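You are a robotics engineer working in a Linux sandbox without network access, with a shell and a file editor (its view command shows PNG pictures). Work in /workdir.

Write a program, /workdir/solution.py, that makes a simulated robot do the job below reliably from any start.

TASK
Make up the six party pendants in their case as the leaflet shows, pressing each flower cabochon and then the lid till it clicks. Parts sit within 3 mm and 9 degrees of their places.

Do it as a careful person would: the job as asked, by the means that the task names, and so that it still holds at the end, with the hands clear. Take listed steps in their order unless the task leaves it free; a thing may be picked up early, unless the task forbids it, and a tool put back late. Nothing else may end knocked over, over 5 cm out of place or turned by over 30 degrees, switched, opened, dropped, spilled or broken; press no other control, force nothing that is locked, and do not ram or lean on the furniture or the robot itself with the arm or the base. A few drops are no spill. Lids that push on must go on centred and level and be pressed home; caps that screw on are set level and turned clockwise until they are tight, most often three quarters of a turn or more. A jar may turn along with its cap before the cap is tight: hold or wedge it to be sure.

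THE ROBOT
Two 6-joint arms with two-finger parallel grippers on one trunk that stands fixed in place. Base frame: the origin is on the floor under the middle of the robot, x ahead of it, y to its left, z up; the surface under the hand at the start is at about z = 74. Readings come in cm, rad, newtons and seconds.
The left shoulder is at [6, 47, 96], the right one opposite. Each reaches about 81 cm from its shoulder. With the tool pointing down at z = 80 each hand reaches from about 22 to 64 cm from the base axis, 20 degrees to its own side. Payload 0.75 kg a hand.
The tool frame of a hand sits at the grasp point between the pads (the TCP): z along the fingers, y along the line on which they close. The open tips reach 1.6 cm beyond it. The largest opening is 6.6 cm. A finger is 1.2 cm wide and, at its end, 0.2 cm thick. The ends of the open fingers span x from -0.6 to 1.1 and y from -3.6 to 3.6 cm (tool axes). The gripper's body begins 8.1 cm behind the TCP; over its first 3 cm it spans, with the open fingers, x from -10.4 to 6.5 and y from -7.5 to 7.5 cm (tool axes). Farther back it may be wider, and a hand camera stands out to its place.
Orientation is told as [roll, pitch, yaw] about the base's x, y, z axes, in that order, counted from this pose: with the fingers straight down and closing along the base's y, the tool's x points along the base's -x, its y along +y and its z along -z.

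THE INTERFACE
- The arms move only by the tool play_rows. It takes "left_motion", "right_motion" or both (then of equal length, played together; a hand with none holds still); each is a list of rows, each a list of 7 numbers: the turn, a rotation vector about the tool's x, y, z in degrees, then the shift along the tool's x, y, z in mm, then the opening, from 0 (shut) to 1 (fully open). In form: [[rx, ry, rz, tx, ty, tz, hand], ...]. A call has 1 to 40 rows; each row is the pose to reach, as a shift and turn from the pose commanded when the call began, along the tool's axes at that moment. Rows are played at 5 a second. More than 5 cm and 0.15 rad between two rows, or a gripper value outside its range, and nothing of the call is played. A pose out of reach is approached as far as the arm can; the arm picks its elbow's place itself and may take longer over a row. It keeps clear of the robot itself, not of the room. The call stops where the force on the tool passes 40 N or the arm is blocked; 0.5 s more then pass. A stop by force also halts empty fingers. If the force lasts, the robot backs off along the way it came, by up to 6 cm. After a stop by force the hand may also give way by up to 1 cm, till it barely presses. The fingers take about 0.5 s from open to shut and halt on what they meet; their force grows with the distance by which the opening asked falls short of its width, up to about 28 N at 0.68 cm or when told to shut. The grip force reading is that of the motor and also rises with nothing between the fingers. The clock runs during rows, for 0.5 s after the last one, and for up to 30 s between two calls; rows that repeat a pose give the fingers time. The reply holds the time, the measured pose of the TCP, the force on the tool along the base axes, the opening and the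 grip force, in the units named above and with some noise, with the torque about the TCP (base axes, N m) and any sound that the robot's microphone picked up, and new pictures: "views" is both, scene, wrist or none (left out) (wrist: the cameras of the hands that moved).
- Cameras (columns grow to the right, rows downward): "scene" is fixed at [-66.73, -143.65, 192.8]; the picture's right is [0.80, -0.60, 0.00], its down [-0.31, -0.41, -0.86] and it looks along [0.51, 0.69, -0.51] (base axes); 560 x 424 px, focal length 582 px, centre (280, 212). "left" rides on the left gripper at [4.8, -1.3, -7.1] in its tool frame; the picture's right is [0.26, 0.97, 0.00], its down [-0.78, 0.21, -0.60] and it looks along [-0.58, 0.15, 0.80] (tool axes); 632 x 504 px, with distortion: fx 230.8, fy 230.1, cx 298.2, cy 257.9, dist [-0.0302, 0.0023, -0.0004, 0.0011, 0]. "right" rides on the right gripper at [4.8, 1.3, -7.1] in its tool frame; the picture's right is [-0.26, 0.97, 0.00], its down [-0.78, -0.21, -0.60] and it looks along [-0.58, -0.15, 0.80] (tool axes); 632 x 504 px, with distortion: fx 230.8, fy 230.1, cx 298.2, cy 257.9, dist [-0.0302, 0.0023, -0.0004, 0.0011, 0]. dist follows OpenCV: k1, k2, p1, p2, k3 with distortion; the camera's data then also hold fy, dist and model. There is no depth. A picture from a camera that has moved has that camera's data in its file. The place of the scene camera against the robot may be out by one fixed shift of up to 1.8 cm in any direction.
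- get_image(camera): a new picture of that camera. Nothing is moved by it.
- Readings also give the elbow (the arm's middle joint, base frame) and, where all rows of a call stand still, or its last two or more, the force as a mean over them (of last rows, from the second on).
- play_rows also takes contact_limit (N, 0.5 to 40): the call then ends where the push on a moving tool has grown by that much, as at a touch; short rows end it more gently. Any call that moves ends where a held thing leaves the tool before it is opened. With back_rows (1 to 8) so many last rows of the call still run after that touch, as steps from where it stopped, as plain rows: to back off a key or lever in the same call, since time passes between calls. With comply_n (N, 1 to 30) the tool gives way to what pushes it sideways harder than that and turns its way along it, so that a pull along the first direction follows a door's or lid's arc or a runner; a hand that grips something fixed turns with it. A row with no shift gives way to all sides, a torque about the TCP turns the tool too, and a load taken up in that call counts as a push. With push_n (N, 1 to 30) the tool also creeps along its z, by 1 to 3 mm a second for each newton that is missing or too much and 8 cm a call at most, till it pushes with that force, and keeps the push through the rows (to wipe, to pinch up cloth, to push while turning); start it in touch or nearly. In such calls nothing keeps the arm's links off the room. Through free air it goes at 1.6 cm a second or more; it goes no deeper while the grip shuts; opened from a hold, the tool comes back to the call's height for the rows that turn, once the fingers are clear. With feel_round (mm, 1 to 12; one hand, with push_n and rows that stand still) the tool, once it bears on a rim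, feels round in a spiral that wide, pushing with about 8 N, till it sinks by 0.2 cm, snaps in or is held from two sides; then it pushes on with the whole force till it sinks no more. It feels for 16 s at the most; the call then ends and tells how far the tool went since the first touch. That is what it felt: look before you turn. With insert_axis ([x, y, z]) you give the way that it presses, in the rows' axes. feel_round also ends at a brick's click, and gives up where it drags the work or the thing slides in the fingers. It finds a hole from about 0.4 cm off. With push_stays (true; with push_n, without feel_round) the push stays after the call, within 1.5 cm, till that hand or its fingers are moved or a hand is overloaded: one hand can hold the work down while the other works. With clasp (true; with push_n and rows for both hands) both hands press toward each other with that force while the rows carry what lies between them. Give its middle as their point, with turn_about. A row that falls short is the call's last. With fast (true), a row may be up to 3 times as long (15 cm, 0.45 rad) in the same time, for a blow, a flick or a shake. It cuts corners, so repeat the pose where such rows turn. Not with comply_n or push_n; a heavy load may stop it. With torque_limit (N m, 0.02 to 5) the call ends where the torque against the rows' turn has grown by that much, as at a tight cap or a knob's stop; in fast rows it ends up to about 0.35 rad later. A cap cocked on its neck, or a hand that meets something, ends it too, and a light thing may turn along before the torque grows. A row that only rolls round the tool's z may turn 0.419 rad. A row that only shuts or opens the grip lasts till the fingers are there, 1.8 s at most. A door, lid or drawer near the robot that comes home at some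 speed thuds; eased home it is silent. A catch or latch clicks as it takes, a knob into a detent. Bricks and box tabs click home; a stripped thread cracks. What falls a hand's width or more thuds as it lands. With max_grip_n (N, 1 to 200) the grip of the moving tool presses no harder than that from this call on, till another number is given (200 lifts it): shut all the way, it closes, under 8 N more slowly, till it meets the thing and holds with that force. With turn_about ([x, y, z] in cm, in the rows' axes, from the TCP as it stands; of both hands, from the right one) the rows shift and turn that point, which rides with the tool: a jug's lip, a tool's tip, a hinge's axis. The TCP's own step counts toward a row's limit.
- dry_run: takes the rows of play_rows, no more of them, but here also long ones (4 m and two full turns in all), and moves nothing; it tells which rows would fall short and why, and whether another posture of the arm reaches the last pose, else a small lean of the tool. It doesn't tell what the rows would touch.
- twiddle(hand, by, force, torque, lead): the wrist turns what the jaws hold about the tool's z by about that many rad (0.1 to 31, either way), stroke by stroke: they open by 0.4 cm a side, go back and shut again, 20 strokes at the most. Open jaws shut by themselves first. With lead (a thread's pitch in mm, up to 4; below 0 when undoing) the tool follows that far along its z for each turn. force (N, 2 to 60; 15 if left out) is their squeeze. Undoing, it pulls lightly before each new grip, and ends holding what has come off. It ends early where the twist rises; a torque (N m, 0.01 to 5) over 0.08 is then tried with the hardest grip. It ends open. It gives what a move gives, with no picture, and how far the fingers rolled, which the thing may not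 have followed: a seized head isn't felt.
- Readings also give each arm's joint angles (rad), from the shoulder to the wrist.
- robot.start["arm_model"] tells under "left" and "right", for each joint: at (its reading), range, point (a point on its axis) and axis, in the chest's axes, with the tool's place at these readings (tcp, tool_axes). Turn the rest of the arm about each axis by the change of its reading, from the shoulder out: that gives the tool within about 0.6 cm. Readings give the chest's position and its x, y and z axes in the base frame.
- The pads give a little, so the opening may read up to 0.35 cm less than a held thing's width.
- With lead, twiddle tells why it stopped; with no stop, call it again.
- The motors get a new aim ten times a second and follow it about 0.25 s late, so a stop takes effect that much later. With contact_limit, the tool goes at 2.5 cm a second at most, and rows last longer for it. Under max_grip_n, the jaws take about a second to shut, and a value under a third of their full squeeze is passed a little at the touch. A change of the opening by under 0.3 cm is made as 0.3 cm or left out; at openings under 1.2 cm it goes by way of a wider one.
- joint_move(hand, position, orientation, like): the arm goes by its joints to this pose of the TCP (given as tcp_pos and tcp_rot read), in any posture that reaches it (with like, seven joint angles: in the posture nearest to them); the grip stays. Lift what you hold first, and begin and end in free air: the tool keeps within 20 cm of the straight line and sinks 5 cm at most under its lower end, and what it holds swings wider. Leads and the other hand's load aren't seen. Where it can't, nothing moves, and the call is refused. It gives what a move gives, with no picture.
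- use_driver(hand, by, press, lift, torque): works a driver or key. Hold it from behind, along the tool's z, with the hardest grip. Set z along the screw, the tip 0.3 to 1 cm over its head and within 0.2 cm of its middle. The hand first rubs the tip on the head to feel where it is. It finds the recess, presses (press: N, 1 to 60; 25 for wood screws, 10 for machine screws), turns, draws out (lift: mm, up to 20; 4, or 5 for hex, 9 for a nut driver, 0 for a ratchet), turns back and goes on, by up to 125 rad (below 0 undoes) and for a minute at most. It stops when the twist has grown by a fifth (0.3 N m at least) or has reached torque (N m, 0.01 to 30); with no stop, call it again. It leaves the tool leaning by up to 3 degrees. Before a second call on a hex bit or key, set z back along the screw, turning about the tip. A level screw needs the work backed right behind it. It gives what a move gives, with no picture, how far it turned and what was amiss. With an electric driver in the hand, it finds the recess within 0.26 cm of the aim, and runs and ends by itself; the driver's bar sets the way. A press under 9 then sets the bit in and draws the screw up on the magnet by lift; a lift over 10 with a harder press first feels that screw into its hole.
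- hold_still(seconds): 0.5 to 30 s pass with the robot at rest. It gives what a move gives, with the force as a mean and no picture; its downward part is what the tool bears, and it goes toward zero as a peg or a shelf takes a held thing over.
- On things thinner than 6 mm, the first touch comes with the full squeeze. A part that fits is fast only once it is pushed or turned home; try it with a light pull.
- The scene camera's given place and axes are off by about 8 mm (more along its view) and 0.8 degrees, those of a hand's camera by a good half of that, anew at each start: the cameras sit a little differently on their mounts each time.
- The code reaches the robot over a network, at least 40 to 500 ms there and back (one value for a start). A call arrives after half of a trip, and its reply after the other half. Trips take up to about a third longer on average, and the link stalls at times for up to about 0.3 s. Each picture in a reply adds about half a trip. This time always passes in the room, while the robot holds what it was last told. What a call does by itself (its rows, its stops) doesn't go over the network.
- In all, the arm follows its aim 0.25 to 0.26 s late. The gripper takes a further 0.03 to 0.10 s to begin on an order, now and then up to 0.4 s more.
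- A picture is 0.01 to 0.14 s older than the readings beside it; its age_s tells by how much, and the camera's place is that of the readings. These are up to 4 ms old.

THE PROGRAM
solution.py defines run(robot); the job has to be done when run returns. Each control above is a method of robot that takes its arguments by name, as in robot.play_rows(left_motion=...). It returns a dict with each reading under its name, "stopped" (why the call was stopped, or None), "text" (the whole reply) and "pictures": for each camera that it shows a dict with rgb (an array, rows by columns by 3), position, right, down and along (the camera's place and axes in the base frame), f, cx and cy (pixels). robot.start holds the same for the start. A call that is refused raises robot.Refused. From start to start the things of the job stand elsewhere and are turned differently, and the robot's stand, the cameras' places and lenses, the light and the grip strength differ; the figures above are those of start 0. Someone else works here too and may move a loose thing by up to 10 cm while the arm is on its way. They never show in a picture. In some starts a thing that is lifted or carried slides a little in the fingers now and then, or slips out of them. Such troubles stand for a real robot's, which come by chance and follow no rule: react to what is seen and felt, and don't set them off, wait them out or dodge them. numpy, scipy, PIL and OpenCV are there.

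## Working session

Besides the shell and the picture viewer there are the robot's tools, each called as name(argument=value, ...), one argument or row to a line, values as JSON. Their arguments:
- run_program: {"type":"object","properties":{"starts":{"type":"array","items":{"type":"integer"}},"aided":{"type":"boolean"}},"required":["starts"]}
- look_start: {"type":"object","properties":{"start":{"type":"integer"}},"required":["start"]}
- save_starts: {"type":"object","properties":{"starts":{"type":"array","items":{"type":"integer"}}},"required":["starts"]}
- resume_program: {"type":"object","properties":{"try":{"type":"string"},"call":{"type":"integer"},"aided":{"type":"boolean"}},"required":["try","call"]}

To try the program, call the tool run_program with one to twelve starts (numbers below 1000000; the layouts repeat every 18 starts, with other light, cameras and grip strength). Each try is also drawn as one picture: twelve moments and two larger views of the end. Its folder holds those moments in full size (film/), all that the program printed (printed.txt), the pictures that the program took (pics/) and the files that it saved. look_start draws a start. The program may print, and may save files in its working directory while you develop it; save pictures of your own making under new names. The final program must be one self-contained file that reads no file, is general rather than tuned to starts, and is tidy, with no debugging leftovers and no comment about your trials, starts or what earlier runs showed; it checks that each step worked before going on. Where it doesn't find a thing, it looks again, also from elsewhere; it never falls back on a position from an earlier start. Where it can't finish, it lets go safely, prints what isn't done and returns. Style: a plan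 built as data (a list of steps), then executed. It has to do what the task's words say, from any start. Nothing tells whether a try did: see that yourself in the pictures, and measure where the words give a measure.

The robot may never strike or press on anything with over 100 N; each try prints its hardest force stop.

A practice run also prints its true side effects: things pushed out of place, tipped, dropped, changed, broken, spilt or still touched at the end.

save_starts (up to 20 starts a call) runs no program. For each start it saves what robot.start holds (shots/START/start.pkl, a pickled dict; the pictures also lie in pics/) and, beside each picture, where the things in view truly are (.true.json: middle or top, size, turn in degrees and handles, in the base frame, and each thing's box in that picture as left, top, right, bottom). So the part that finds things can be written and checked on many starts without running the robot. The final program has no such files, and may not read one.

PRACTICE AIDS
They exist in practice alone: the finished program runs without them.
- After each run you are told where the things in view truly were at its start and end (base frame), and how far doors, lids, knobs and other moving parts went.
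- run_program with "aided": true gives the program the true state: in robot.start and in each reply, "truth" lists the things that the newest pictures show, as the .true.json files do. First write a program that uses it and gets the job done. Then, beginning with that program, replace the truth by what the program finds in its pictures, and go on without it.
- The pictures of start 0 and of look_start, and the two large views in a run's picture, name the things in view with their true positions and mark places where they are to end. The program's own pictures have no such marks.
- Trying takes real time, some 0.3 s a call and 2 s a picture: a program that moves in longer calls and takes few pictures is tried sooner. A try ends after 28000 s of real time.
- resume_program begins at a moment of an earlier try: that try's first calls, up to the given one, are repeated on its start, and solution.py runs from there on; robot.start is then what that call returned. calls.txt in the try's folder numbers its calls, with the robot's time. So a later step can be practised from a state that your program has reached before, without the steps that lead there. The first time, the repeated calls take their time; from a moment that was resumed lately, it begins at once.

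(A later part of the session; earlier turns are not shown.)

```bash
cd /workdir; cat src/e_parts.py src/f_plan.py
```

```text
# ---------------------------------------------------------------- settings, cabochons and the lid

GRIP_ANGLES, GRIP_PITCHES = np.radians(np.arange(0, 360, 15)), np.linspace(-1.6, 1.6, 33)
PAD = np.array([(x, 0, -up) for up in np.arange(0, .8, .05) for x in np.linspace(-.417 - .36 * up, .417 + .2 * up, 13)])
DISC = at_height(np.vstack([r * directions(np.arange(n) * 2 * np.pi / n) for r, n in ((.4, 4), (.75, 8), (1.1, 12))]), 0)


class Part:
    """A loose part: an upright prism.  Its frame sits under the middle of its outline."""
    margin = wall = dome = grip_height = 0.
    small, slack = True, 1.

    def __init__(self, name, outline, symmetry):
        self.name, self.outline = name, outline
        self.pose = self.seat = self.last_place = None
        self.turns = flat(0, 0, np.arange(symmetry) * 2 * np.pi / symmetry)
        self.points, self.normals = trace(outline, self.margin, 60)
        self.body = np.vstack([at_height(self.points[::2], z) for z in (0, self.wall)])

    def lose(self):
        if self.pose is not None:
            self.last_place = self.pose[:2, 3]
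        self.pose = self.seat = None

    @cached_property
    def dislike(self):
        return np.zeros((2, *self.grasps[0].shape[:2]))

    @cached_property
    def pads(self):
        """For each pitch, the hand's pose that brings the pads to the wall, closing along x."""
        R = turn(2, -np.pi / 2) @ DOWN @ turn(1, GRIP_PITCHES)
        pads = PAD @ np.swapaxes(R, 1, 2)
        heights = self.grip_height - pads[..., 2].min(1)
        touching = pads[..., 2] + heights[:, None] < self.wall
        return pose(R, np.c_[0 * heights, -np.average(pads[..., 1], 1, touching), heights])

    @cached_property
    def grasps(self):
        """The hand's poses in the part's frame by closing angle and pitch, and each angle's width and flaw."""
        middles, widths, flaws = [], [], []
        points, normals = trace(self.outline, self.margin, 360)
        for angle in GRIP_ANGLES:
            R = turn(2, angle)[:2, :2]
            across, along = (points @ R).T
            facing, slope = (normals @ R).T
            lines = np.arange(-.9, .91, .05)
            under = abs(along - lines[:, None]) < .1
            slopes = np.array([np.average(slope + 0 * under, 1, under & (facing * side > 0)) for side in (1, -1)])
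            askew = abs(slopes).max(0)
            k = np.argmin(askew + .02 * abs(lines))
            touched = across[abs(along - lines[k]) < .4]
            middle, width = np.array([touched.min() + touched.max(), 2 * lines[k]]) / 2, np.ptp(touched)
            near = [np.ptp(points @ directions(angle + step)) for step in (-.2, 0, .2)]
            unsteady = max(near[1] - (near[0] + near[2]) / 2 - .002, 0)
            body = abs(self.body[:, :2] @ R - middle)
            over_loop = (body[2 * len(self.points[::2]):] * (1, -1) > (width / 2 + .05, -1.1)).all(1).any()
            middles.append((*(R @ middle), .19 * over_loop))
            widths.append(width)
            flaws.append(np.inf if askew[k] > .33 else 3 * askew[k] + 8 * unsteady + over_loop)
        return pose(turn(2, GRIP_ANGLES), middles)[:, None] @ self.pads, np.array(widths), np.array(flaws)

    def silhouette(self, eyes):
        """The foot's and the shoulder's edges, and for each eye the way round in which they bound the part."""
        wall = np.sign(eyes[..., :2] @ self.normals.T - (self.points * self.normals).sum(1))
        top, bottom = np.sign(eyes[..., 2:] - self.wall), np.sign(-eyes[..., 2:])
        edges = flat_edge(np.tile(self.points, (2, 1)), np.tile(self.normals, (2, 1)),
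                          np.repeat([0, self.wall], len(self.points)))
        return *edges, np.concatenate([wall - bottom, top - wall], -1) / 2

    def walls(self, eye):
        """How far the wall at each point of the outline is turned toward the eye."""
        return ((eye[:2] - self.points) * self.normals).sum(1) / np.linalg.norm(eye)

    def face_score(self, view, poses):
        return 0.


class Setting(Part):
    margin, wall, grip_height = .25, .83, .33
    drop, rest, tolerance, seated = .67, -.08, np.array([.06, .06, .12, .05, .05, .03]), (.2, .2, .2, .1, .1, .15)
    tint = Tint(-1.3, .45, 0)
    RING, HOLE = directions(np.linspace(-1.5, 1.5, 11)), directions(np.linspace(-1.2, 1.2, 5))

    def __init__(self, shape):
        super().__init__(shape.name + ' setting', shape.outline, 1)
        self.shape = shape
        self.loop = flat_edge(shape.loop + .367 * self.RING, self.RING, .43)
        self.body = np.vstack([self.body, self.loop[0]])

    def silhouette(self, eyes):
        points, tangents, ways = super().silhouette(eyes)
        ways = ways * ((points[:, 0] < 0) | (abs(points[:, 1]) > .35))
        shown = np.repeat(self.shows_loop(eyes)[..., None], len(self.RING), -1)
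        return np.vstack([points, self.loop[0]]), np.vstack([tangents, self.loop[1]]), np.concatenate([ways, shown], -1)

    @staticmethod
    def shows_loop(eyes):
        return eyes[..., 0] > -.5 * eyes[..., 2]

    def edges(self, eye):
        """The rim's outer edge, its inner edge where the wall below it shows, and the loop."""
        points, normals, metal = self.points, self.normals, (GOLD, BRIGHT)
        outer = (points[:, 0] < 0) | (abs(points[:, 1]) > .35)
        inner = self.walls(eye) < -.2
        found = [(metal, *flat_edge(points[outer], normals[outer], self.wall)),
                 ((BRIGHT, PALE), *flat_edge((points - .19 * normals)[inner], -normals[inner], self.wall))]
        if self.shows_loop(eye):
            found += [(metal, *self.loop), (metal, *flat_edge(self.shape.loop + .16 * self.HOLE, -self.HOLE, .43))]
        return found


class Cabochon(Part):
    margin, wall, dome, grip_height = -.014, .86, .25, .38
    drop, rest, tolerance, seated = .7, .13, np.array([.08, .08, .12, .06, .06, .04]), (.2, .2, .55, .2, .2, .15)

    def __init__(self, shape):
        super().__init__(shape.colour + ' cabochon', shape.outline, shape.symmetry)
        self.shape = shape
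        self.mix = tuple(1.2 * unit(shape.rgb - shape.rgb.mean()))
        self.tint = Tint(np.arctan2(*chroma(shape.rgb)[::-1]), .25, 0)

    def edges(self, eye):
        """The shoulder, and the foot where the wall shows; from the side or from below, the silhouette."""
        if eye[2] < .3 * np.linalg.norm(eye):
            points, tangents, ways = self.silhouette(eye)
            return [(self.mix, points[ways != 0], (tangents * ways[:, None])[ways != 0])]
        walls = self.walls(eye)
        shoulder, foot = (walls < .03) | (walls > .2), walls > .15
        return [((self.mix, BRIGHT), *flat_edge(self.points[shoulder], self.normals[shoulder], self.wall)),
                ((self.mix, DARK), *flat_edge((self.points - .02 * self.normals)[foot], self.normals[foot], 0))]

    def face_score(self, view, poses):
        """How well the middle of the face that shows suits the poses: a flower in front, plain behind."""
        up = unit(apply(inv(poses), view.pose[None, :3, 3]))[..., 2]
        middle = apply(poses, .55 * DISC) + (up > 0)[..., None] * poses[:, None, :3, 2] * self.wall
        plain = sample(view.layer(self.tint), view.project(middle)).mean(1)
        return .4 * np.clip(4 * up[:, 0], -1, 1) * (.7 - plain)


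class Lid(Part):
    wall, grip_height, small = 2.26, .9, False
    slack = (1, 2, 2, 1, .5, .3)
    drop, rest, tolerance, seated = .9, .06, np.array([.06, .06, .12, .008, .03, .004]), (.2, .2, .3, .02, .06, .02)
    LINE = trace(rectangle(np.array([2.66, 17.205]), .01), 0, 160)

    def __init__(self):
        super().__init__('lid', rectangle(CASE_HALF, .2), 2)

    @cached_property
    def grasps(self):
        offsets, angles = grid(np.arange(-7., 8), (0, np.pi)).T
        return flat(0, offsets, angles)[:, None] @ self.pads, np.full(len(offsets), 2 * CASE_HALF[0]), .02 * abs(offsets)

    def edges(self, eye, breadth=.107):
        """Both edges of the gold line on its top."""
        points, normals = self.LINE
        return [(GOLD, *flat_edge(points + side * breadth * normals, side * normals, self.wall)) for side in (1, -1)]


def measure(part, guess, views, spread, widths=(), slack=1e-5, axes=None):
    """Fit a part's pose, which may be off by a spread along and about some axes (or its own).

    Each view may be turned by the slack.  With widths, the part is searched for first.
    Returns the pose and the share of the part's edge points that were met in each view.
    """
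    axes = guess @ pose(p=(0, 0, part.wall)) if axes is None else axes
    rest = inv(axes) @ guess

    def placer(k, seen):
        return lambda x: pose(rotation(x[..., 6 + 2 * k:8 + 2 * k] @ np.eye(2, 3))) @ seen @ nudge(x) @ rest
    targets = [(view, part.edges, placer(k, inv(view.pose) @ axes)) for k, view in enumerate(views)]
    covariance = np.diag(np.r_[spread, [slack] * 2 * len(views)]) ** 2
    start = explore(targets, covariance, widths, 200)
    x, _, seen, met = fit(targets, covariance, (3, 2, 2) if widths else (5, 4, 3, 2, 2), start, noise=.5)
    return axes @ nudge(x) @ rest, met / np.maximum(seen, 20)


def sight_axes(part, view):
    """Axes on a part whose z runs along the line of sight."""
    point = apply(part.pose, np.array([(0, 0, part.wall)]))[0]
    z = unit(point - view.pose[:3, 3])
    x = unit(np.cross(view.pose[:3, 1], z))
    return pose(np.transpose([x, np.cross(z, x), z]), point)


# ---------------------------------------------------------------- finding and telling the small parts

LEVEL, TILTED = (.15, .15, .02, .002, .002, .06), (.12, .12, .15, .1, .1, .08)


def find_spots(views, ground):
    """The places where the views show small things that stand out, the clearest first."""
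    chart = Chart(.3, 4)
    points, margin = chart.points, beyond(chart.points, BOARD_HALF)
    bare = np.all([ground(points[:, :2] + step) == 0 for step in grid((-2.2, 2.2), (-2.2, 2.2))], 0) | (abs(margin + 1.5) < 1)
    total, weights = np.zeros((2, len(points)))
    for view in views:
        uv, sight = view.project(points), unit(points - view.pose[:3, 3])
        foot = points + sight * (TABLE - .3) / sight[:, 2:]
        useful = view.shows(uv) & (foot[:, 0] > TABLE_EDGE) & ((margin < -.7) | (beyond(foot, BOARD_HALF) > .3) & (margin > .2))
        weight = useful * sight[:, 2] ** 6 * (1.15 + sight[:, 2])
        _, vivid, pale = view.colours
        total, weights = total + weight * (sample(vivid, uv) + bare * sample(pale, uv)), weights + weight
    share, known = (cv2.GaussianBlur((part / (weights + .003)).reshape(chart.shape), (0, 0), .6 * chart.scale)
                    for part in (total, weights))
    score = share / np.maximum(known, .6) * (points[:, 0] < LEAFLET_FRONT - 1).reshape(chart.shape)
    cells = np.argwhere((score == cv2.dilate(score, np.ones((15, 15)))) & (score > .22))
    return chart.place(cells[np.argsort(-score[tuple(cells.T)])])


def outline_score(part, poses, views, width):
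    """For many poses: how well the part's silhouette bounds its colour or its glare in the views, from 0 to 1."""
    total, count = np.zeros((2, len(poses)))
    for view in views:
        seen = inv(view.pose) @ poses
        points, tangents, ways = part.silhouette(inv(seen)[:, :3, 3])
        uv, normal = view.across(seen, points, tangents)
        images = np.dstack([view.layer(part.tint._replace(glare=glare), .5 * width) for glare in (0, .9)])
        rise = sample(images, uv + width * normal) - sample(images, uv - width * normal)
        ways = ways * view.shows(uv)
        total, count = total + (rise * ways[..., None]).max(-1).sum(1), count + np.maximum(abs(ways).sum(1), 45)
    return total / count + sum(part.face_score(view, poses) for view in views) / len(views)


def resting_poses(part, point, ground, random, count=800):
    """Many ways in which a part may rest near a point: level, on its side, and leaning on a step if there is one."""
    ring = directions(ANGLES[::15])
    around = ground(point + 2.5 * ring)
    anyhow = random.uniform(0, 2 * np.pi, count)
    kinds = [(np.zeros(count), anyhow, 0), (np.full(count, np.pi / 2), anyhow, 0)]
    if np.ptp(around) > .3:
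        downhill = np.arctan2(*(-around @ ring)[::-1]) + .35 * random.normal(size=count)
        kinds += [(random.uniform(*tilts, count), downhill, 1.3) for tilts in ((.15, .5), (.5, .95))]
    for tilt, way, ahead in kinds:
        places = point + .3 * random.normal(size=(count, 2))
        R = turn(2, way) @ turn(1, tilt) @ turn(2, random.uniform(0, 2 * np.pi, count))
        heights = ground(places + ahead * directions(way)) - (R[:, 2] @ part.body.T).min(1)
        yield pose(R, np.c_[places - R[:, :2, 2] * part.wall / 2, heights])


def unsupported(part, T, ground):
    """How far a pose is from resting on the ground; a leaning part has to touch both levels of a step."""
    points = apply(T, np.vstack([part.body, DISC]))
    levels = ground(points)
    gaps = points[:, 2] - levels
    if not .1 < tilt_of(T) < 1.3:
        return abs(gaps.min())
    upper = levels > levels.min() + .3
    return max(abs(gaps[upper].min()), abs(gaps[~upper].min())) if upper.any() else .7


def climb(part, poses, views, spread, random):
    """Get from many poses to the one whose silhouette suits the views best."""
    for k, (width, kept) in enumerate(((5, 20), (4, 10), (3, 6), (2, 3), (2, 1))):
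        best = poses[np.argsort(-outline_score(part, poses, views, width))[:kept]]
        steps = random.normal(size=(250, 6)) * spread * .7 ** k
        steps[:70, 5] += 2 * np.pi * random.integers(part.shape.symmetry, size=70) / part.shape.symmetry
        poses = np.vstack([best, best[random.integers(kept, size=len(steps))] @ nudge(steps)])
    return best[0]


def recognise(parts, point, ground, views):
    """The ways in which the parts fit what lies near a point: (score, part, pose), the best first."""
    places = point + grid(*[np.arange(-2, 2.1, .2)] * 2)
    discs = at_height(places, ground(places) + .6)[:, None] + DISC
    bare = (beyond(discs, BOARD_HALF) < -.5) & (ground(discs) == 0)
    vivid = sum(sample(view.colours[1], view.project(discs)) + bare * sample(view.colours[2], view.project(discs))
                for view in views).mean(1)
    if vivid.max() < .2 * len(views):
        return []
    middle, found, random = vivid > .9 * vivid.max(), [], np.random.default_rng(0)
    for part in parts:
        if max(sample(view.layer(part.tint), view.project(discs[middle])).mean() for view in views) > .1:
            for poses in resting_poses(part, places[middle].mean(0), ground, random):
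                spread = LEVEL if tilt_of(poses[0]) == 0 else TILTED
                T = climb(part, poses, views, np.array(spread) * (1, 1, 1, 1.3, 1.3, 2), random)
                if outline_score(part, T[None], views, 2)[0] > .4:
                    T, met = measure(part, T, views, spread, (2, 1.5, 1), slack=.003)
                    doubt = .5 * max(unsupported(part, T, ground) - .2, 0) + .08 * (spread is TILTED)
                    found.append((outline_score(part, T[None], views, 2)[0] + met.mean() - doubt, part, T))
    return sorted(found, key=lambda way: -way[0])


# ---------------------------------------------------------------- choosing grasps and ways

class Ground:
    """The height of the table and of what stands on it, also with the things grown by two margins."""
    CHART = Chart(0, 5)

    def __init__(self, case, parts):
        points = self.CHART.points
        heights = np.select([beyond(apply(inv(case), points), CASE_HALF) < 0, beyond(points, BOARD_HALF) < 0],
                            [INSERT_TOP, 0], TABLE).reshape(self.CHART.shape).astype(np.float32)
        for part in parts:
            body = apply(part.pose, part.body)
            hull = cv2.convexHull(self.cells(body)[:, ::-1].astype(np.int32))
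            cover = cv2.fillConvexPoly(np.full_like(heights, TABLE), hull, body[:, 2].max() + part.dome)
            heights = np.maximum(heights, cover)
        self.maps = [cv2.dilate(heights, cv2.getStructuringElement(cv2.MORPH_ELLIPSE, (size, size))) for size in (1, 3, 7)]

    def cells(self, points):
        cells = np.round((points[..., :2] - Chart.CORNER) * self.CHART.scale).astype(int)
        return np.clip(cells, 0, np.subtract(self.CHART.shape, 1))

    def __call__(self, points, margin=0):
        cells = self.cells(points)
        return self.maps[margin][cells[..., 0], cells[..., 1]]

    def free_spots(self):
        """Places on the board with room for a small part."""
        spots = grid(np.arange(-13.3, 11, 1.25), np.arange(-30., 31, 3))
        rings = [self(spots[:, None] + radius * directions(ANGLES[::20])) for radius in (.5, 1.6, 2.3)]
        return spots[(rings[0] == 0).all(1) & (rings[1] == 0).all(1) & (rings[2] <= 0).all(1)]


FINGER_POINTS = np.array([(x, y, -up) for up in (0, .4, .9, 1.5, 2.2, 3, 4.6)
                          for x in np.linspace(-.417 - .36 * up, .545 + .205 * up, 3) for y in (.1 * up, .222 + .42 * up)])
FINGER_GAP, REGRASP, RESIDUAL_TILT = 1., 1., 1.


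def effort(arm, poses, openings, ground):
    """How awkward hand poses are; infinite where they are out of reach or the hand would hit something."""
    lean, room = np.arccos(np.clip(-poses[..., 2, 2], -1, 1)), arm.room(poses)
    slant = np.arccos(np.clip(poses[..., 2, :3] @ unit(arm.mount[:3, 3]), -1, 1))
    cost = (.7 * lean + 2 * np.maximum(lean - .5, 0) + np.maximum(slant - .7, 0)
            + 2.5 * np.maximum(.3 - room, 0) + np.where((room > 0) & (lean < .92), 0, np.inf))
    fine = np.isfinite(cost)
    fingers = FINGER_POINTS + np.broadcast_to(openings, cost.shape)[fine][:, None, None] * (0, .5, 0)
    body = np.broadcast_to(HAND_CORNERS[-12:], (len(fingers), 12, 3))
    points = apply(poses[fine], np.concatenate([fingers, fingers * (1, -1, 1), body], 1))
    tight, loose = ((points[..., 2] - ground(points, margin)).min(1, initial=1) for margin in (1, 2))
    cost[fine] += np.where(tight < .12, np.inf, .4 * (loose < .12))
    return cost


Move = namedtuple('Move', 'cost arm grasp width stop')


def plan_move(part, goal, arms, ground, dislike):
    """The next grasp on the part's way to its goal, and where to put it down if it cannot get there in one."""
    grasps, widths, flaws = part.grasps
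    openings = np.minimum(widths + FINGER_GAP, FULL_OPENING)[:, None]
    picks = np.array([effort(arm, part.pose @ grasps, openings, ground) for arm in arms])
    picks += flaws[:, None] * (1 + abs(GRIP_PITCHES)) + dislike
    puts = np.array([effort(arm, (goal @ part.turns)[:, None, None] @ grasps, openings, ground).min(0) for arm in arms])
    puts += 3 * flaws[:, None]
    direct = picks + puts + (np.inf if part.small and tilt_of(part.pose) > .12 else 0)
    a, i, p = np.unravel_index(direct.argmin(), direct.shape)
    move = Move(direct.min(), arms[a], grasps[i, p], widths[i], None), (a, i, p)
    if part.small and direct.min() > REGRASP + .3:
        stops = flat(*ground.free_spots().T[..., None], GRIP_ANGLES)[:, :, None] @ part.pads
        visits = np.array([effort(arm, stops, widths.max() + FINGER_GAP, ground) for arm in arms], np.float32)
        turned = visits[:, :, np.add.outer(*[np.arange(len(GRIP_ANGLES))] * 2) % len(GRIP_ANGLES)]
        onward = puts
        for _ in range(2):
            lying = (turned + np.float32(onward + flaws[:, None])[:, None, None]).min((0, 3, 4))
            ways = turned + lying[..., None, None] + REGRASP
            onward = np.minimum(puts, ways.min((1, 2)))
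        residual = abs(np.subtract.outer(GRIP_PITCHES, GRIP_PITCHES))
        total = picks[..., None] + ways.min((1, 2))[:, :, None] + np.where(residual < RESIDUAL_TILT, 2.5 * residual, np.inf)
        if total.min() < direct.min():
            a, i, p, laid = np.unravel_index(total.argmin(), total.shape)
            s, yaw = np.unravel_index(ways[a, :, :, i, laid].argmin(), lying.shape)
            move = Move(total.min(), arms[a], grasps[i, p], widths[i], stops[s, (i + yaw) % len(GRIP_ANGLES), laid]), (a, i, p)
    if not np.isfinite(move[0].cost):
        raise Trouble(f'no grasp leads the {part.name} to its place')
    return move
```

```bash
cd /workdir; cat src/g_scene.py src/h_job.py
```

```text
# ---------------------------------------------------------------- looking about

SIDES = {'left': 1, 'right': -1}
CALIBRATION = [(-4, 10, 7, 0, .3), (-2, 12, 9, -1.6, 0), (3, 16, 7, 1.2, 0), (0, 24, 9, -2.4, -.2)]
SURVEYS = [[(9, 8), (-9, 8), (-9, 29), (9, 29)],
           [(0, 2), (14, 17), (13, 37), (0, 38), (-13, 38), (-14, 17)]]
SLANTS = [(-5, 0), (2.5, 4.5), (2.5, -4.5)]
FAR, NEAR, RECOGNISED = 27., 14.5, .8


class Scene:
    """The two arms, and what their cameras have shown of the work."""

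    def __init__(self, robot):
        self.estimate = Estimate()
        self.arms = [Arm(robot, side, self.estimate) for side in SIDES]
        self.settings = {shape: Setting(shape) for shape in SHAPES}
        self.cabochons = {shape: Cabochon(shape) for shape in SHAPES}
        self.lid = Lid()
        self.parts = [*self.settings.values(), *self.cabochons.values(), self.lid]
        self.working = set()

    def ground(self, *without):
        return Ground(self.estimate.case, [part for part in self.parts if part.pose is not None and part not in without])

    def empty_recesses(self):
        return [shape for shape in SHAPES if self.settings[shape].seat is None]

    def contents(self):
        """The uppermost part in each filled recess."""
        stacks = [[part for part in (self.settings[shape], self.cabochons[shape]) if part.seat is not None] for shape in SHAPES]
        return [stack[-1] for stack in stacks if stack]

    def rest_pose(self, arm):
        return inv(self.estimate.board) @ downward(32, 42 * SIDES[arm.side], 22, -.2 * SIDES[arm.side])

    def use(self, *arms):
        """Clear the work area for some arms."""
        for arm in self.arms:
            if arm in self.working and arm not in arms:
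                arm.travel(self.rest_pose(arm), grip=FULL_OPENING)
        self.working = set(arms)

    def look(self, arm):
        """Take a picture and bring the estimate up to date with it."""
        view = arm.view()
        clear = view.clear.copy()
        if arm.load is not None and arm.load.small:
            view.hide(apply(inv(arm.mount) @ arm.held, arm.load.body), 6)
        view.case_met = arm.register(view, case_edges(self.empty_recesses()), content_edges(self.contents()))
        view.clear = clear
        for part in self.parts:
            if part.seat is not None:
                part.pose = self.estimate.case @ part.seat
        return view

    def watch(self, point, away, offsets=((0, 0),)):
        """Views of a point, by the arm that suits best."""
        aims = {arm: arm.aim(point, away, offsets) for arm in self.arms}
        arm = min(aims, key=lambda arm: aims[arm][0] - .02 * point[1] * SIDES[arm.side] - .2 * (arm in self.working))
        self.use(arm)
        views = []
        for T in aims[arm][1]:
            arm.travel(T, grip=FULL_OPENING)
            views.append(self.look(arm))
        return views

    def calibrate(self):
        """Learn each camera's place on its hand, where the board and the case are, and each arm's errors."""
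        for arm in self.arms:
            arm.anchor(self.rest_pose(arm))
            for opening in (2.5, 3.5, 1.5):
                wide = arm.picture(), arm.opening
                arm.set_grip(opening)
                found = arm.find_mount([wide, (arm.picture(), arm.opening)])
                arm.set_grip(FULL_OPENING)
                if found:
                    break
        for arm in self.arms:
            sign = SIDES[arm.side]
            self.use(arm)
            arm.travel(inv(self.estimate.board) @ downward(42, 14 * sign, 24, 0, .3))
            if arm is self.arms[0]:
                self.estimate.state[BOARD_STATE] += spot([arm.view()], board_edges, 0, 1., np.arange(-.6, .61, .05))
                self.spot_case(arm)
            self.look(arm)
            for x, y, z, yaw, pitch in CALIBRATION:
                T = downward(x, y * sign, z, yaw * sign, pitch)
                if arm.room(T) > 0:
                    arm.travel(T)
                    self.look(arm)

    def spot_case(self, arm):
        self.estimate.state[CASE_STATE] = spot([arm.view()], case_edges(self.empty_recesses()), 1.2, .4,
                                               np.arange(-1.5, 1.51, .05), BOARD_HALF)

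    def find_case(self, arm):
        """Look for the case from high above, after it was not seen where expected."""
        for y in (0, 8, 16):
            arm.travel(arm.aim(np.array([0, y * SIDES[arm.side], 0]), FAR)[1][0])
            if self.look(arm).case_met:
                return
            self.spot_case(arm)
            self.estimate.loosen(CASE_STATE, (.5, .5, .03))
            if self.look(arm).case_met:
                return
        raise Trouble('the case is not to be seen')

    def find_lid(self, views):
        lid, lid.pose = self.lid, None
        guess = planar(spot(views, lambda eye: lid.edges(eye, .35), lid.wall, .25, np.arange(-1.5, 1.51, .03)))
        guess = raised(guess, self.ground()(apply(guess, lid.body)).max())
        close = [view for end in (1, -1) for view in self.watch(apply(guess, np.array([(0, 13 * end, 0)]))[0], NEAR + 4)]
        T, met = measure(lid, guess, close, (.4, .4, .4, .02, .05, .02), (6, 4, 3, 2))
        if met.min() > .5:
            lid.pose = T

    def identify(self, point):
        """Look closely at what lies at a point, and take it for the loose part that fits best."""
        loose = [part for part in self.parts if part.small and part.seat is None]
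        ground = self.ground(*loose)
        views = self.watch(np.r_[point, ground(point)], NEAR, SLANTS)
        found = [way for way in recognise(loose, point, ground, views) if way[0] > RECOGNISED]
        if found:
            _, part, T = max(found, key=lambda way: way[0] + .1 * (way[1].pose is None))
            for other in loose:
                if other.pose is not None and distance(other.pose, T) < 1:
                    other.pose = None
            part.pose = T

    def find(self, *wanted):
        """Look for the wanted parts that are missing: near where they last were, then all over."""
        def missing():
            return [part for part in wanted if part.pose is None]

        def known(point, parts):
            return any(part.pose is not None and np.linalg.norm(part.pose[:2, 3] - point) < 1.5 for part in parts)
        tours = [[(x, y * sign) for sign in (1, -1) for x, y in survey[::-sign]] for survey in SURVEYS]
        last = [part.last_place for part in missing() if part.last_place is not None]
        for count, tour in enumerate([last, *tours, *tours]):
            if not tour or not missing():
                continue
            views = [view for point in tour for view in self.watch(np.r_[point, 0], FAR)]
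            if self.lid.pose is None:
                self.find_lid(views)
            small = [part for part in self.parts if part.small]
            trusted = [part for part in small if count < 3 or part.seat is not None]
            spots = [point for point in find_spots(views, self.ground(*small))[:16] if not known(point, trusted)]
            if count == 0:
                spots = [point for point in spots if np.linalg.norm(point - last[0]) < 13]
            while spots and missing():
                here = next(iter(self.working)).hand()[:2, 3]
                spots.sort(key=lambda point: np.linalg.norm(point - (here if count else last[0])) + 99 * (point[1] * here[1] < 0))
                self.identify(spots.pop(0))
        if missing():
            raise Trouble('not found: ' + ', '.join(part.name for part in missing()))


# ---------------------------------------------------------------- doing the job

HOVER, ATTEMPTS = 3.5, 14
PICK_TOLERANCE = np.array([.2, .15, .12, .05, .05, .05])
LAY_TOLERANCE = np.array([.5, .5, .1, .08, .08, .1])
PRESS_TOLERANCE = np.array([.2, .2, .3, .1, .1, .1])
PRESS_FORCES = (3, 8, 12, 16, 20, 24, 28, 32)
SAME_DEPTH, STILL = np.array([.15, .15, .02, .01, .01, .08]), np.array([.015, .015, .015, .005, .005, .005])
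SHIFT, SWIVEL = np.array([.15, .02, .15, .005, .01, .01]), np.array([.3, .05, .3, .03, .12, .1])
LID_PLAY = np.array([.1, .3, .1, .02, .03, .02])


class Job:
    """The hands' work: each action checks its own result and raises Trouble where it failed."""

    def __init__(self, robot):
        self.scene = Scene(robot)
        self.arms = self.scene.arms

    def home(self, part):
        """Where a part belongs, in the case's frame."""
        if isinstance(part, Cabochon):
            return raised(self.scene.settings[part.shape].seat, SETTING_FLOOR)
        return part.shape.recess if part.small else flat(0, 0, z=CASE_RIM)

    def track(self, part, arm, gripped=False):
        """Measure a part anew from the hand that comes for it."""
        view = self.scene.look(arm)
        if part.small and (gripped or tilt_of(part.pose) > .05):
            T, met = measure(part, part.pose, [view], SAME_DEPTH, (5, 3, 2), axes=sight_axes(part, view))
        else:
            T, met = measure(part, part.pose, [view], np.multiply(LEVEL, part.slack), (5, 3, 2))
        if met[0] < .5:
            part.lose()
            raise Trouble(f'the {part.name} is not where it was')
        part.pose = T

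    def check_hold(self, arm, *helpers):
        """See whether the load has slid in the fingers, and how far."""
        views = [self.scene.look(arm) for arm in (arm, *helpers)]
        part, hand = arm.load, arm.hand()
        part.pose = hand @ arm.held
        if part.small:
            T, met = part.pose, measure(part, part.pose, views, STILL, axes=hand)[1].mean() + .1
            searches = [(.85, SHIFT, hand), (.55, SWIVEL, hand)]
        else:
            T, met, searches = None, 0, [(1, LID_PLAY, None), (.7, 3 * LID_PLAY, None)]
        for enough, spread, axes in searches:
            if met < enough:
                slid, shares = measure(part, part.pose, views, spread, (5, 3, 2), axes=axes)
                if shares.mean() > met:
                    T, met = slid, shares.mean()
        if met < .5:
            raise Trouble(f'the {part.name} is not seen in the hand')
        # What seems to have slid upward only looks too large: move it back along the line of sight.
        sight = sight_axes(part, views[0])[:3, 2]
        T = pose(p=sight * part.small * max(T[2, 3] - part.pose[2, 3], 0) / max(-sight[2], .5)) @ T
        arm.held = inv(hand) @ T
        return views[0]

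    def pick(self, part, move):
        arm, grasp = move.arm, move.grasp

        def short_of(distance):
            return part.pose @ grasp @ pose(p=(0, 0, -distance))
        self.scene.use(arm)
        arm.travel(short_of(HOVER), grip=min(move.width + FINGER_GAP, FULL_OPENING))
        self.track(part, arm)
        above = part.wall - part.grip_height + .6
        arm.glide(short_of(above + .3))
        self.track(part, arm)
        arm.settle(short_of(above), np.eye(4), PICK_TOLERANCE * (1.5, 1, 2.5, 1, 1, 1), 8)
        arm.glide(short_of(.25))
        arm.settle(short_of(0), np.eye(4), PICK_TOLERANCE)
        arm.load, arm.held, arm.source = part, inv(arm.hand()) @ part.pose, arm.hand()
        arm.set_grip(0)
        if abs(arm.opening + .1 - move.width) > .5:
            raise Trouble(f'the fingers did not close on the {part.name} as they should')
        self.track(part, arm, gripped=True)
        arm.held = inv(arm.hand()) @ part.pose
        lifted = raised(arm.hand(), 1.3 if part.small else 2.5)
        arm.follow(arm.line(arm.hand(), lifted) + arm.line(lifted, lifted @ pose(p=(0, 0, -2.5))))
        self.check_hold(arm)

    def release(self, arm):
        part = arm.load
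        part.pose, arm.load = arm.hand() @ arm.held, None
        arm.set_grip(min(arm.opening + FINGER_GAP, FULL_OPENING))
        arm.glide(raised(arm.hand(), HOVER))

    def lay(self, arm, stop):
        """Put the load down on the board, for a new grasp."""
        part = arm.load
        arm.travel(raised(stop, 2.))
        self.check_hold(arm)
        lowest = min(apply(stop @ arm.held, part.body)[:, 2].min(), apply(stop, FINGER_POINTS)[:, 2].min() - .1)
        stop = raised(stop, .12 - lowest)
        arm.glide(raised(stop, .4))
        arm.settle(stop, np.eye(4), LAY_TOLERANCE)
        self.release(arm)
        if tilt_of(part.pose) > .25:
            part.lose()
        else:
            part.pose = flat(*part.pose[:2, 3], yaw_of(part.pose))

    def insert(self, arm):
        """Bring the load over its place in the case and let it drop in."""
        part, scene = arm.load, self.scene
        homes, ground = self.home(part) @ part.turns, scene.ground(part)
        home = homes[effort(arm, raised(scene.estimate.case @ homes, part.drop) @ inv(arm.held), 0, ground).argmin()]

        def goal(above=0.):
            return raised(scene.estimate.case @ home, part.drop + above)
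        helpers = [] if part.small else [other for other in self.arms if other is not arm]
        for helper in helpers:
            scene.use(arm, helper)
            helper.travel(helper.aim(apply(scene.estimate.case, np.array([(0, 23 * SIDES[helper.side], 0)]))[0], 17)[1][0])
            scene.look(helper)
        arm.travel(goal(1.5) @ inv(arm.held))
        if not self.check_hold(arm, *helpers).case_met:
            scene.use(arm)
            scene.find_case(arm)
            arm.travel(goal(1.5) @ inv(arm.held))
            self.check_hold(arm)
        arm.glide(goal(.4) @ inv(arm.held))
        self.check_hold(arm, *helpers)
        for attempt in range(4):
            arm.settle(goal(), arm.held, part.tolerance)
            self.check_hold(arm, *helpers)
            if np.linalg.norm(difference(goal(), arm.hand() @ arm.held) / part.tolerance) < 1.4 + .2 * attempt:
                break
        self.release(arm)
        self.check_seat(part, home, arm, *helpers)

    def check_seat(self, part, home, *arms):
        """See whether a part lies in its place."""
        scene = self.scene
        views = [scene.look(arm) for arm in arms]
        if part.small:
            views += scene.watch((scene.estimate.case @ home)[:3, 3], NEAR - 2, SLANTS[1:])
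        T, met = measure(part, raised(scene.estimate.case @ home, part.rest), views,
                         np.multiply(TILTED, part.slack), (4, 3, 2), slack=.002)
        miss = difference(scene.estimate.case @ home, T)
        if met.mean() < .5 or (abs(miss) > part.seated).any():
            part.lose()
            raise Trouble(f'the {part.name} did not drop into its place')
        part.pose, part.seat = T, home @ flat(*miss[[0, 1, 5]], part.rest)

    def put(self, part):
        """Bring a part to its place, by way of the board if one grasp won't do."""
        scene = self.scene
        for _ in range(5):
            if part.seat is not None:
                return
            scene.find(part)
            goal = raised(scene.estimate.case @ self.home(part), part.drop)
            move, choice = plan_move(part, goal, self.arms, scene.ground(part), part.dislike)
            part.dislike[choice[0], choice[1]] += .5
            self.pick(part, move)
            if move.stop is None:
                return self.insert(move.arm)
            self.lay(move.arm, move.stop)
            part.dislike[:] = 0
        raise Trouble(f'no grasp leads the {part.name} to its place')

    def press(self, part):
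        """Press the middle of a part with the shut fingers, harder and harder until it clicks."""
        self.put(part)
        scene, top = self.scene, part.wall + part.dome
        lowest = np.clip(-8 * ATTITUDES[:, 2, 0], -1, 1)[:, None] * .417 * ATTITUDES[:, :, 0]
        poses = pose(ATTITUDES, (0, 0, top) - lowest)
        costs = np.array([effort(arm, raised(part.pose @ poses, .5), 0, scene.ground()) + .2 * (arm not in scene.working)
                          for arm in self.arms])
        a, k = np.unravel_index(costs.argmin(), costs.shape)
        arm = self.arms[a]
        scene.use(arm)
        arm.travel(raised(part.pose @ poses[k], 2.), grip=4.)
        scene.look(arm)
        arm.glide(raised(part.pose @ poses[k], .8), grip=0)
        arm.settle(raised(part.pose @ poses[k], .45), np.eye(4), PRESS_TOLERANCE, 8)
        clicks = arm.clicks
        with suppress(Trouble):
            arm.glide(part.pose @ poses[k])
            for force in PRESS_FORCES:
                if arm.clicks == clicks:
                    arm.push(part.pose @ poses[k], force)
            arm.push(part.pose @ poses[k], 0)
            arm.glide(raised(arm.hand(), .6))
        arm.back_off()
        if arm.clicks == clicks:
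            part.lose()
            raise Trouble(f'the {part.name} did not click')
        part.seat = raised(part.seat, -part.rest)

    def recover(self):
        """Get the hands empty and clear of the work: what is still held goes back to where it came from."""
        for arm in self.scene.working:
            if arm.load is not None:
                with suppress(Trouble):
                    arm.set_grip(0)
                    if arm.opening > 1 and np.linalg.norm(difference(arm.source, arm.hand())[:3]) > .8:
                        arm.back_off()
                        arm.travel(raised(arm.source, .6))
                        arm.settle(raised(arm.source, .2), np.eye(4), LAY_TOLERANCE, 5)
                part = arm.load
                part.pose, arm.load = arm.hand() @ arm.held, None
                part.lose()
                arm.set_grip(min(arm.opening + FINGER_GAP, FULL_OPENING))
            arm.back_off()

    def carry_out(self, step):
        for attempt in range(ATTEMPTS):
            try:
                if attempt:
                    self.recover()
                return step.action(*step.things)
            except Trouble as trouble:
                print(f'{step.words}: {trouble}')
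        raise Trouble('it failed too often')


Step = namedtuple('Step', 'words action things')


def make_plan(job):
    scene = job.scene
    plan = [Step('find the board and the case', scene.calibrate, ()), Step('find the parts', scene.find, scene.parts)]
    plan += [Step(f'lay the {part.name} in its recess', job.put, [part]) for part in scene.settings.values()]
    for part in [*scene.cabochons.values(), scene.lid]:
        plan += [Step(f'put the {part.name} on', job.put, [part]), Step(f'press the {part.name} home', job.press, [part])]
    return plan + [Step('take the hands away', scene.use, ())]


def run(robot):
    job = Job(robot)
    plan = make_plan(job)
    for done, step in enumerate(plan):
        try:
            job.carry_out(step)
        except Trouble:
            with suppress(Trouble):
                job.recover()
                job.scene.use()
            print('Not done: ' + '; '.join(step.words for step in plan[done:]))
            return
    print('All six pendants are made up and the case is shut.')
```

```bash
cd /workdir; cat dev/harness.py dev/build.sh dev/s.sh dev/ld.py dev/q1.py dev/p5.py
```

```text
# ======== dev logging
import pickle as _pk, builtins as _b, time as _time
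np.set_printoptions(precision=2,suppress=True,linewidth=200)
_run=run
def run(robot):
    out=open('out.txt','w');D=dict(views=[],events=[]);n=[0];pics=[0];truth={t['name']:t for t in robot.start.get('truth',[])};last=[robot.start]
    def log(*a): _b.print(f'[{n[0]}]',*a,file=out,flush=True)
    g=globals()
    def pr(*a):
        log('PRINT',*a)
        if a[0].startswith(('All','Not')): _b.print(a[0][:60])
    g['print']=pr;g['log']=log
    def wrap(obj,name,after=None,before=None):
        f=obj[name] if isinstance(obj,dict) else getattr(obj,name)
        def w(*a,**k):
            if before: before(*a,**k)
            r=f(*a,**k)
            if after: after(r,*a,**k)
            return r
        obj.__setitem__(name,w) if isinstance(obj,dict) else setattr(obj,name,w)
    def called(r,arm,control,**k):
        n[0]+=1;pics[0]+=len(arm.reply.get('pictures') or ());truth.update({t['name']:t for t in arm.reply.get('truth',[])});last[0]=arm.reply
        if arm.reply.get('heard') or arm.reply['stopped']: log('   !!',arm.side,arm.reply.get('heard'),arm.reply['stopped'],arm.reply[arm.side+'_force'],arm.hand()[:3,3],arm.opening)
    wrap(Arm,'call',called)
    def tr(part):
        k=[t for m,t in truth.items() if m.startswith(part.name.split()[0].replace('lid','clear'))]
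        return (k[0]['centre'],k[0]['yaw'],k[0]['tilt']) if k else ''
    def ps(T): return '(%.2f %.2f %.2f y%.0f t%.0f)'%(*T[:3,3],np.degrees(yaw_of(T)),np.degrees(tilt_of(T)))
    def looked(v,s,arm):
        v.n=n[0];D['views'].append(dict(n=n[0],k=pics[0]-1,side=arm.side,pose=v.pose,hand=arm.hand(),clear=np.packbits(v.clear),case=s.estimate.case,board=s.estimate.board,truth=dict(truth)))
        if v.case_met is False or arm.info[1]: log('   reg',arm.side,v.case_met,arm.info,ps(s.estimate.case))
    wrap(Scene,'look',looked)
    quiet=[0]
    def measured(r,part,guess,views,spread,widths=(),**k):
        if not quiet[0]: log('   m' if spread is not STILL else '   still',part.name[:8],difference(guess,r[0]) if spread is not STILL else '',r[1]);D['events'].append(('measure',part.name,guess,[v.n for v in views],r[0]))
    wrap(g,'measure',measured)
    def recog(r,parts,point,ground,views):
        quiet[0]=0;log('  recog',point,[(p.name[:8],round(float(s),2),ps(T) if i==0 else int(np.degrees(tilt_of(T)))) for i,(s,p,T) in enumerate(r[:3])],tr(r[0][1]) if r else '');D['events'].append(('recog',point,[v.n for v in views]))
    wrap(g,'recognise',recog,lambda *a:quiet.__setitem__(0,1))
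    wrap(g,'find_spots',lambda r,*a:log('  spots',r.round(0).astype(int).tolist()))
    wrap(g,'plan_move',lambda r,part,*a:log('  plan',part.name,ps(part.pose),'%.1f'%r[0].cost,r[0].arm.side,r[1][1]*15,'%.1f'%GRIP_PITCHES[r[1][2]],'stop '+ps(r[0].stop) if r[0].stop is not None else 'direct',tr(part)),
        lambda part,goal,arms,*a:D['events'].append(('plan',part.name,{p.name:(p.pose,p.seat) for p in J[0].scene.parts},arms[0].estimate.state.copy(),[a.mount for a in arms])))
    m=[0]
    wrap(Arm,'settle',lambda r,arm,goal,held,tol,*a:log('   settle',r,n[0]-m[0],difference(goal,arm.hand()@held)),lambda *a:m.__setitem__(0,n[0]))
    wrap(Arm,'push',lambda r,arm,T,f:log('   push',f,arm.hand()[:3,3]-T[:3,3],arm.reply[arm.side+'_force']))
    J=[]
    wrap(Job,'__init__',lambda r,j,*a:J.append(j))
    wrap(Job,'carry_out',lambda r,j,step:log('DONE',step.words,'t=%.0f'%last[0]['t'],*[tr(p) for p in step.things[:1]],'case',truth.get('long pendant case',{}).get('centre'),ps(j.scene.estimate.case)))
    wrap(Job,'pick',lambda r,j,part,move:log('  picked','%.2f %.2f'%(move.arm.opening,move.width),difference(inv(move.grasp),move.arm.held)))
    wrap(Job,'release',None,lambda j,arm:log('  release',tr(arm.load)))
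    wrap(Job,'check_seat',lambda r,j,part,*a:log('  seated',tr(part)))
    h=[0]
    wrap(Job,'check_hold',lambda r,j,arm,*a:abs(h[0]-arm.held).max()>1e-6 and arm.load.small and log('   SLID',difference(np.eye(4),arm.held@inv(h[0]))),lambda j,arm,*a:h.__setitem__(0,arm.held))
    wrap(Arm,'find_mount',lambda r,a,*k:log('mount',r))
    try: _run(robot)
    finally: log('END',last[0]['t'],'cpu %.0f'%_time.process_time());_pk.dump(D,open('data.pkl','wb'))
#!/bin/bash
cd /workdir; cat src/[a-y]_*.py > dev/lib.py; cat dev/lib.py dev/harness.py > solution.py; python3 -c "import solution"
#!/bin/bash
# brief log
cd /workdir; for d in "$@"; do for f in runs/$d*/out.txt; do echo "== $f"; grep -E "PRINT|plan |SLID|False|!!.* stopped|END|recog.*(\[\]|, [01]\.[0-2][0-9]?, '\()" $f | grep -v "plan.* 0\.[0-9] .*direct" | uniq -f1 | cut -c1-${W:-170} | sed 's/np\.//g; s/array//g'| head -${N:-40}; done; done
import sys,pickle,json,glob
sys.path.insert(0,'/workdir/dev')
from lib import *
from mont import mont
np.set_printoptions(precision=2,suppress=True,linewidth=170)
PARTS={p.name:p for p in [k(s) for k in(Setting,Cabochon) for s in SHAPES]+[Lid()]}
class Run:
    def __init__(s,r):
        s.dir=glob.glob(f'/workdir/runs/{r}*')[0];s.D=pickle.load(open(s.dir+'/data.pkl','rb'));s.V={d['n']:d for d in s.D['views']};s.E=s.D['events'];s.c={}
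        s.files=[f[:-4] for f in sorted(glob.glob(s.dir+'/pics/*.png'),key=lambda f:int(f.split('/')[-1].split('_')[0]))[3:]]
        for k,d in enumerate(s.D['views']): d.setdefault('k',k+6)
    def view(s,n):
        if n not in s.c:
            d=s.V[n];f=s.files[d['k']];pic=json.load(open(f+'.json'));pic['rgb']=cv2.imread(f+'.png')[...,::-1]
            v=View(pic);v.pose=d['pose'];v.clear=np.unpackbits(d['clear']).reshape(v.clear.shape);v.hand=d['hand'];v.case=d['case'];v.n=n;s.c[n]=v
        return s.c[n]
def draw(im,v,edges,T,c,k):
    S=inv(v.pose)@T
    for mix,p,t in edges(inv(S)[:3,3]):
        if not len(p): continue
        uv,n=v.across(S,p,t);off,st=find_steps(v.layer(mix),uv,n,2)
        for u,o,s,sh in zip(uv,off,st,v.shows(uv)):
            cv2.circle(im,tuple(np.round((u-c+.5)*k-.5).astype(int)),1,(255,0,0) if not sh else (0,255,0) if abs(o)<.7 and s>3 else (0,0,255),-1)
    return im
def overlay(v,part,T,h=55,k=2.5,dots=True):
    c=v.project(apply(T,np.array([[0,0,.4]])))[0].astype(int)
    im=cv2.copyMakeBorder(np.clip(v.rgb*1.2,0,255).astype(np.uint8),300,300,300,300,0)[c[1]+300-h:c[1]+300+h,c[0]+300-h:c[0]+300+h,::-1]
    im=cv2.resize(im,None,fx=k,fy=k,interpolation=cv2.INTER_CUBIC)
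    return draw(im,v,part.edges,T,c-h,k) if dots else im
from ld import *
R=Run(sys.argv[1]);want=list(map(int,sys.argv[2:]));ims=[];lab=[];last={}
for e in R.E:
    if e[0]=='measure' and e[3][0] in want and len(e[3])==1: last[e[3][0]]=e
for n,e in last.items():
    v=R.view(n);ims.append(overlay(v,PARTS[e[1]],e[4]));lab.append(n);H=inv(v.hand)@e[4];tr=R.V[n]['truth'];t=[t for k,t in tr.items() if k.startswith(e[1].split()[0])][0]
    print(n,e[1][:6],H[:3,3],H[:3,2],'z %.2f tilt %.0f'%(e[4][2,3],np.degrees(tilt_of(e[4]))),'true z %.2f'%(t['centre'][2]-(75.5 if 'sett' in e[1] else 75.7)),t['tilt'],'hand z %.2f'%v.hand[2,3])
mont(ims,'/tmp/o.png',4,1,lab)
from ld import *
import time
parts=list(PARTS.values())[:12]
def nm(p): return p.name.replace(" setting"," pendant setting").replace(" cabochon"," flower cabochon")
def where(t,truth): return np.array(t["centre"])-truth["teal project board"]["centre"]-(0,0,.55)
from lay import layout
for p in parts: print(p.name[:14].ljust(14),p.grasps[2][:13])
class R: start=pickle.load(open('/workdir/shots/0/start.pkl','rb'))
for s in map(int,sys.argv[1:]):
    T=layout(s);est=Estimate();est.state[BOARD_STATE]=(*T['teal project board']['centre'][:2],0);est.state[CASE_STATE]=(3.5,0,0);arms=[Arm(R,k,est) for k in('left','right')]
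    lid=Lid();t=T['clear pendant case lid'];lid.pose=flat(*where(t,T)[:2],np.radians(t['yaw']+90));P=[p for p in parts if nm(p) in T]
    for p in P:
        t=T[nm(p)];c=where(t,T);yaw=np.radians(t['yaw']+90);c=c[:2]-isinstance(p,Setting)*.3*directions(yaw)
        way=np.arctan2(*(np.sign(c)*np.exp((abs(c)-BOARD_HALF)/.7))[::-1]);Rm=turn(2,way)@turn(1,np.radians(t['tilt']))@turn(2,yaw-way)
        p.pose=pose(Rm,(*(c-Rm[:2,2]*.45),(TABLE if t['tilt'] or t['centre'][2]<75 else 0)-(p.body@Rm[2]).min()))
    out=[];t0=time.time()
    for p in P+[lid]:
        goal=raised(est.case,1.57) if p is lid else raised(est.case@p.shape.recess,.67 if isinstance(p,Setting) else .95);o=p.name[:3]+':'
        for hop in range(5):
            g=Ground(est.case,[q for q in P+[lid] if q is not p])
            try: m,(a,i,k)=plan_move(p,goal,arms,g,0)
            except Trouble: o+='FAIL';break
            o+=m.arm.side[0].upper()+'%.0f'%(GRIP_PITCHES[k]*10)
            if m.stop is None: p.pose=raised(goal,-.6);break
            X=m.stop@inv(m.grasp);p.pose=flat(*X[:2,3],yaw_of(X));o+='(%.0f,%.0f)'%tuple(X[:2,3])
        out.append(o)
    print(s,' '.join(out),'%.0fs'%(time.time()-t0))
```

```bash
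cd /workdir; for s in 5 10 14 16; do echo "=== $s"; awk '/DONE press the purple/{f=1} f' runs/018_start$s/out.txt | grep -E "PRINT|plan |recog|SLID|!!|release|picked|seated|END" | cut -c1-210 | sed 's/np\.//g; s/array//g' | uniq -f1 | head -24; done
```

```text
=== 5
[774]   plan green cabochon (13.09 -16.54 0.01 y-0 t0) 2.0 right 120 -0.5 direct ([61.4, -7.8, 75.7], 149.0, 0)
[788]    SLID [-0.13 -0.02  0.23  0.   -0.01 -0.01]
[788]   picked 2.74 2.80 [ 0.24  0.09 -0.23  0.01 -0.01 -0.01]
[794]   release ([50.6, -5.4, 77.6], 149.0, 0)
[802] PRINT put the green cabochon on: the green cabochon did not drop into its place
[811]   recog [ -5.75 -17.25] [] 
[839]   recog [-10.    17.25] [] 
[917] PRINT put the green cabochon on: not found: green cabochon
[926]   recog [ -5.75 -17.  ] [] 
[1006]   recog [-10.    17.25] [] 
[1034] PRINT put the green cabochon on: not found: green cabochon
[1043]   recog [ -5.75 -17.  ] [] 
[1072]   recog [-10.  17.] [] 
[1130]   recog [-10.    17.25] [] 
[1158] PRINT put the green cabochon on: not found: green cabochon
[1167]   recog [ -5.75 -17.  ] [] 
[1197]   recog [-10.25  16.5 ] [] 
[1277] PRINT put the green cabochon on: not found: green cabochon
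[1286]   recog [ -5.75 -16.75] [] 
[1316]   recog [-10.    17.25] [] 
[1401] PRINT put the green cabochon on: not found: green cabochon
[1410]   recog [ -5.75 -17.  ] [] 
[1440]   recog [-10.    17.25] [] 
[1498]   recog [-10.25  16.25] [] 
=== 10
[693] PRINT put the green cabochon on: no grasp leads the green cabochon to its place
[709] PRINT Not done: put the green cabochon on; press the green cabochon home; put the lid on; press the lid home; take the hands away
[709] END 1310.0 cpu 91
=== 14
[682] PRINT put the green cabochon on: no grasp leads the green cabochon to its place
[695] PRINT put the green cabochon on: the right arm was held up (out of reach)
[696] PRINT Not done: put the green cabochon on; press the green cabochon home; put the lid on; press the lid home; take the hands away
[696] END 1274.2 cpu 71
=== 16
[801] PRINT put the green cabochon on: no grasp leads the green cabochon to its place
[817] PRINT Not done: put the green cabochon on; press the green cabochon home; put the lid on; press the lid home; take the hands away
[817] END 1374.8 cpu 81
```

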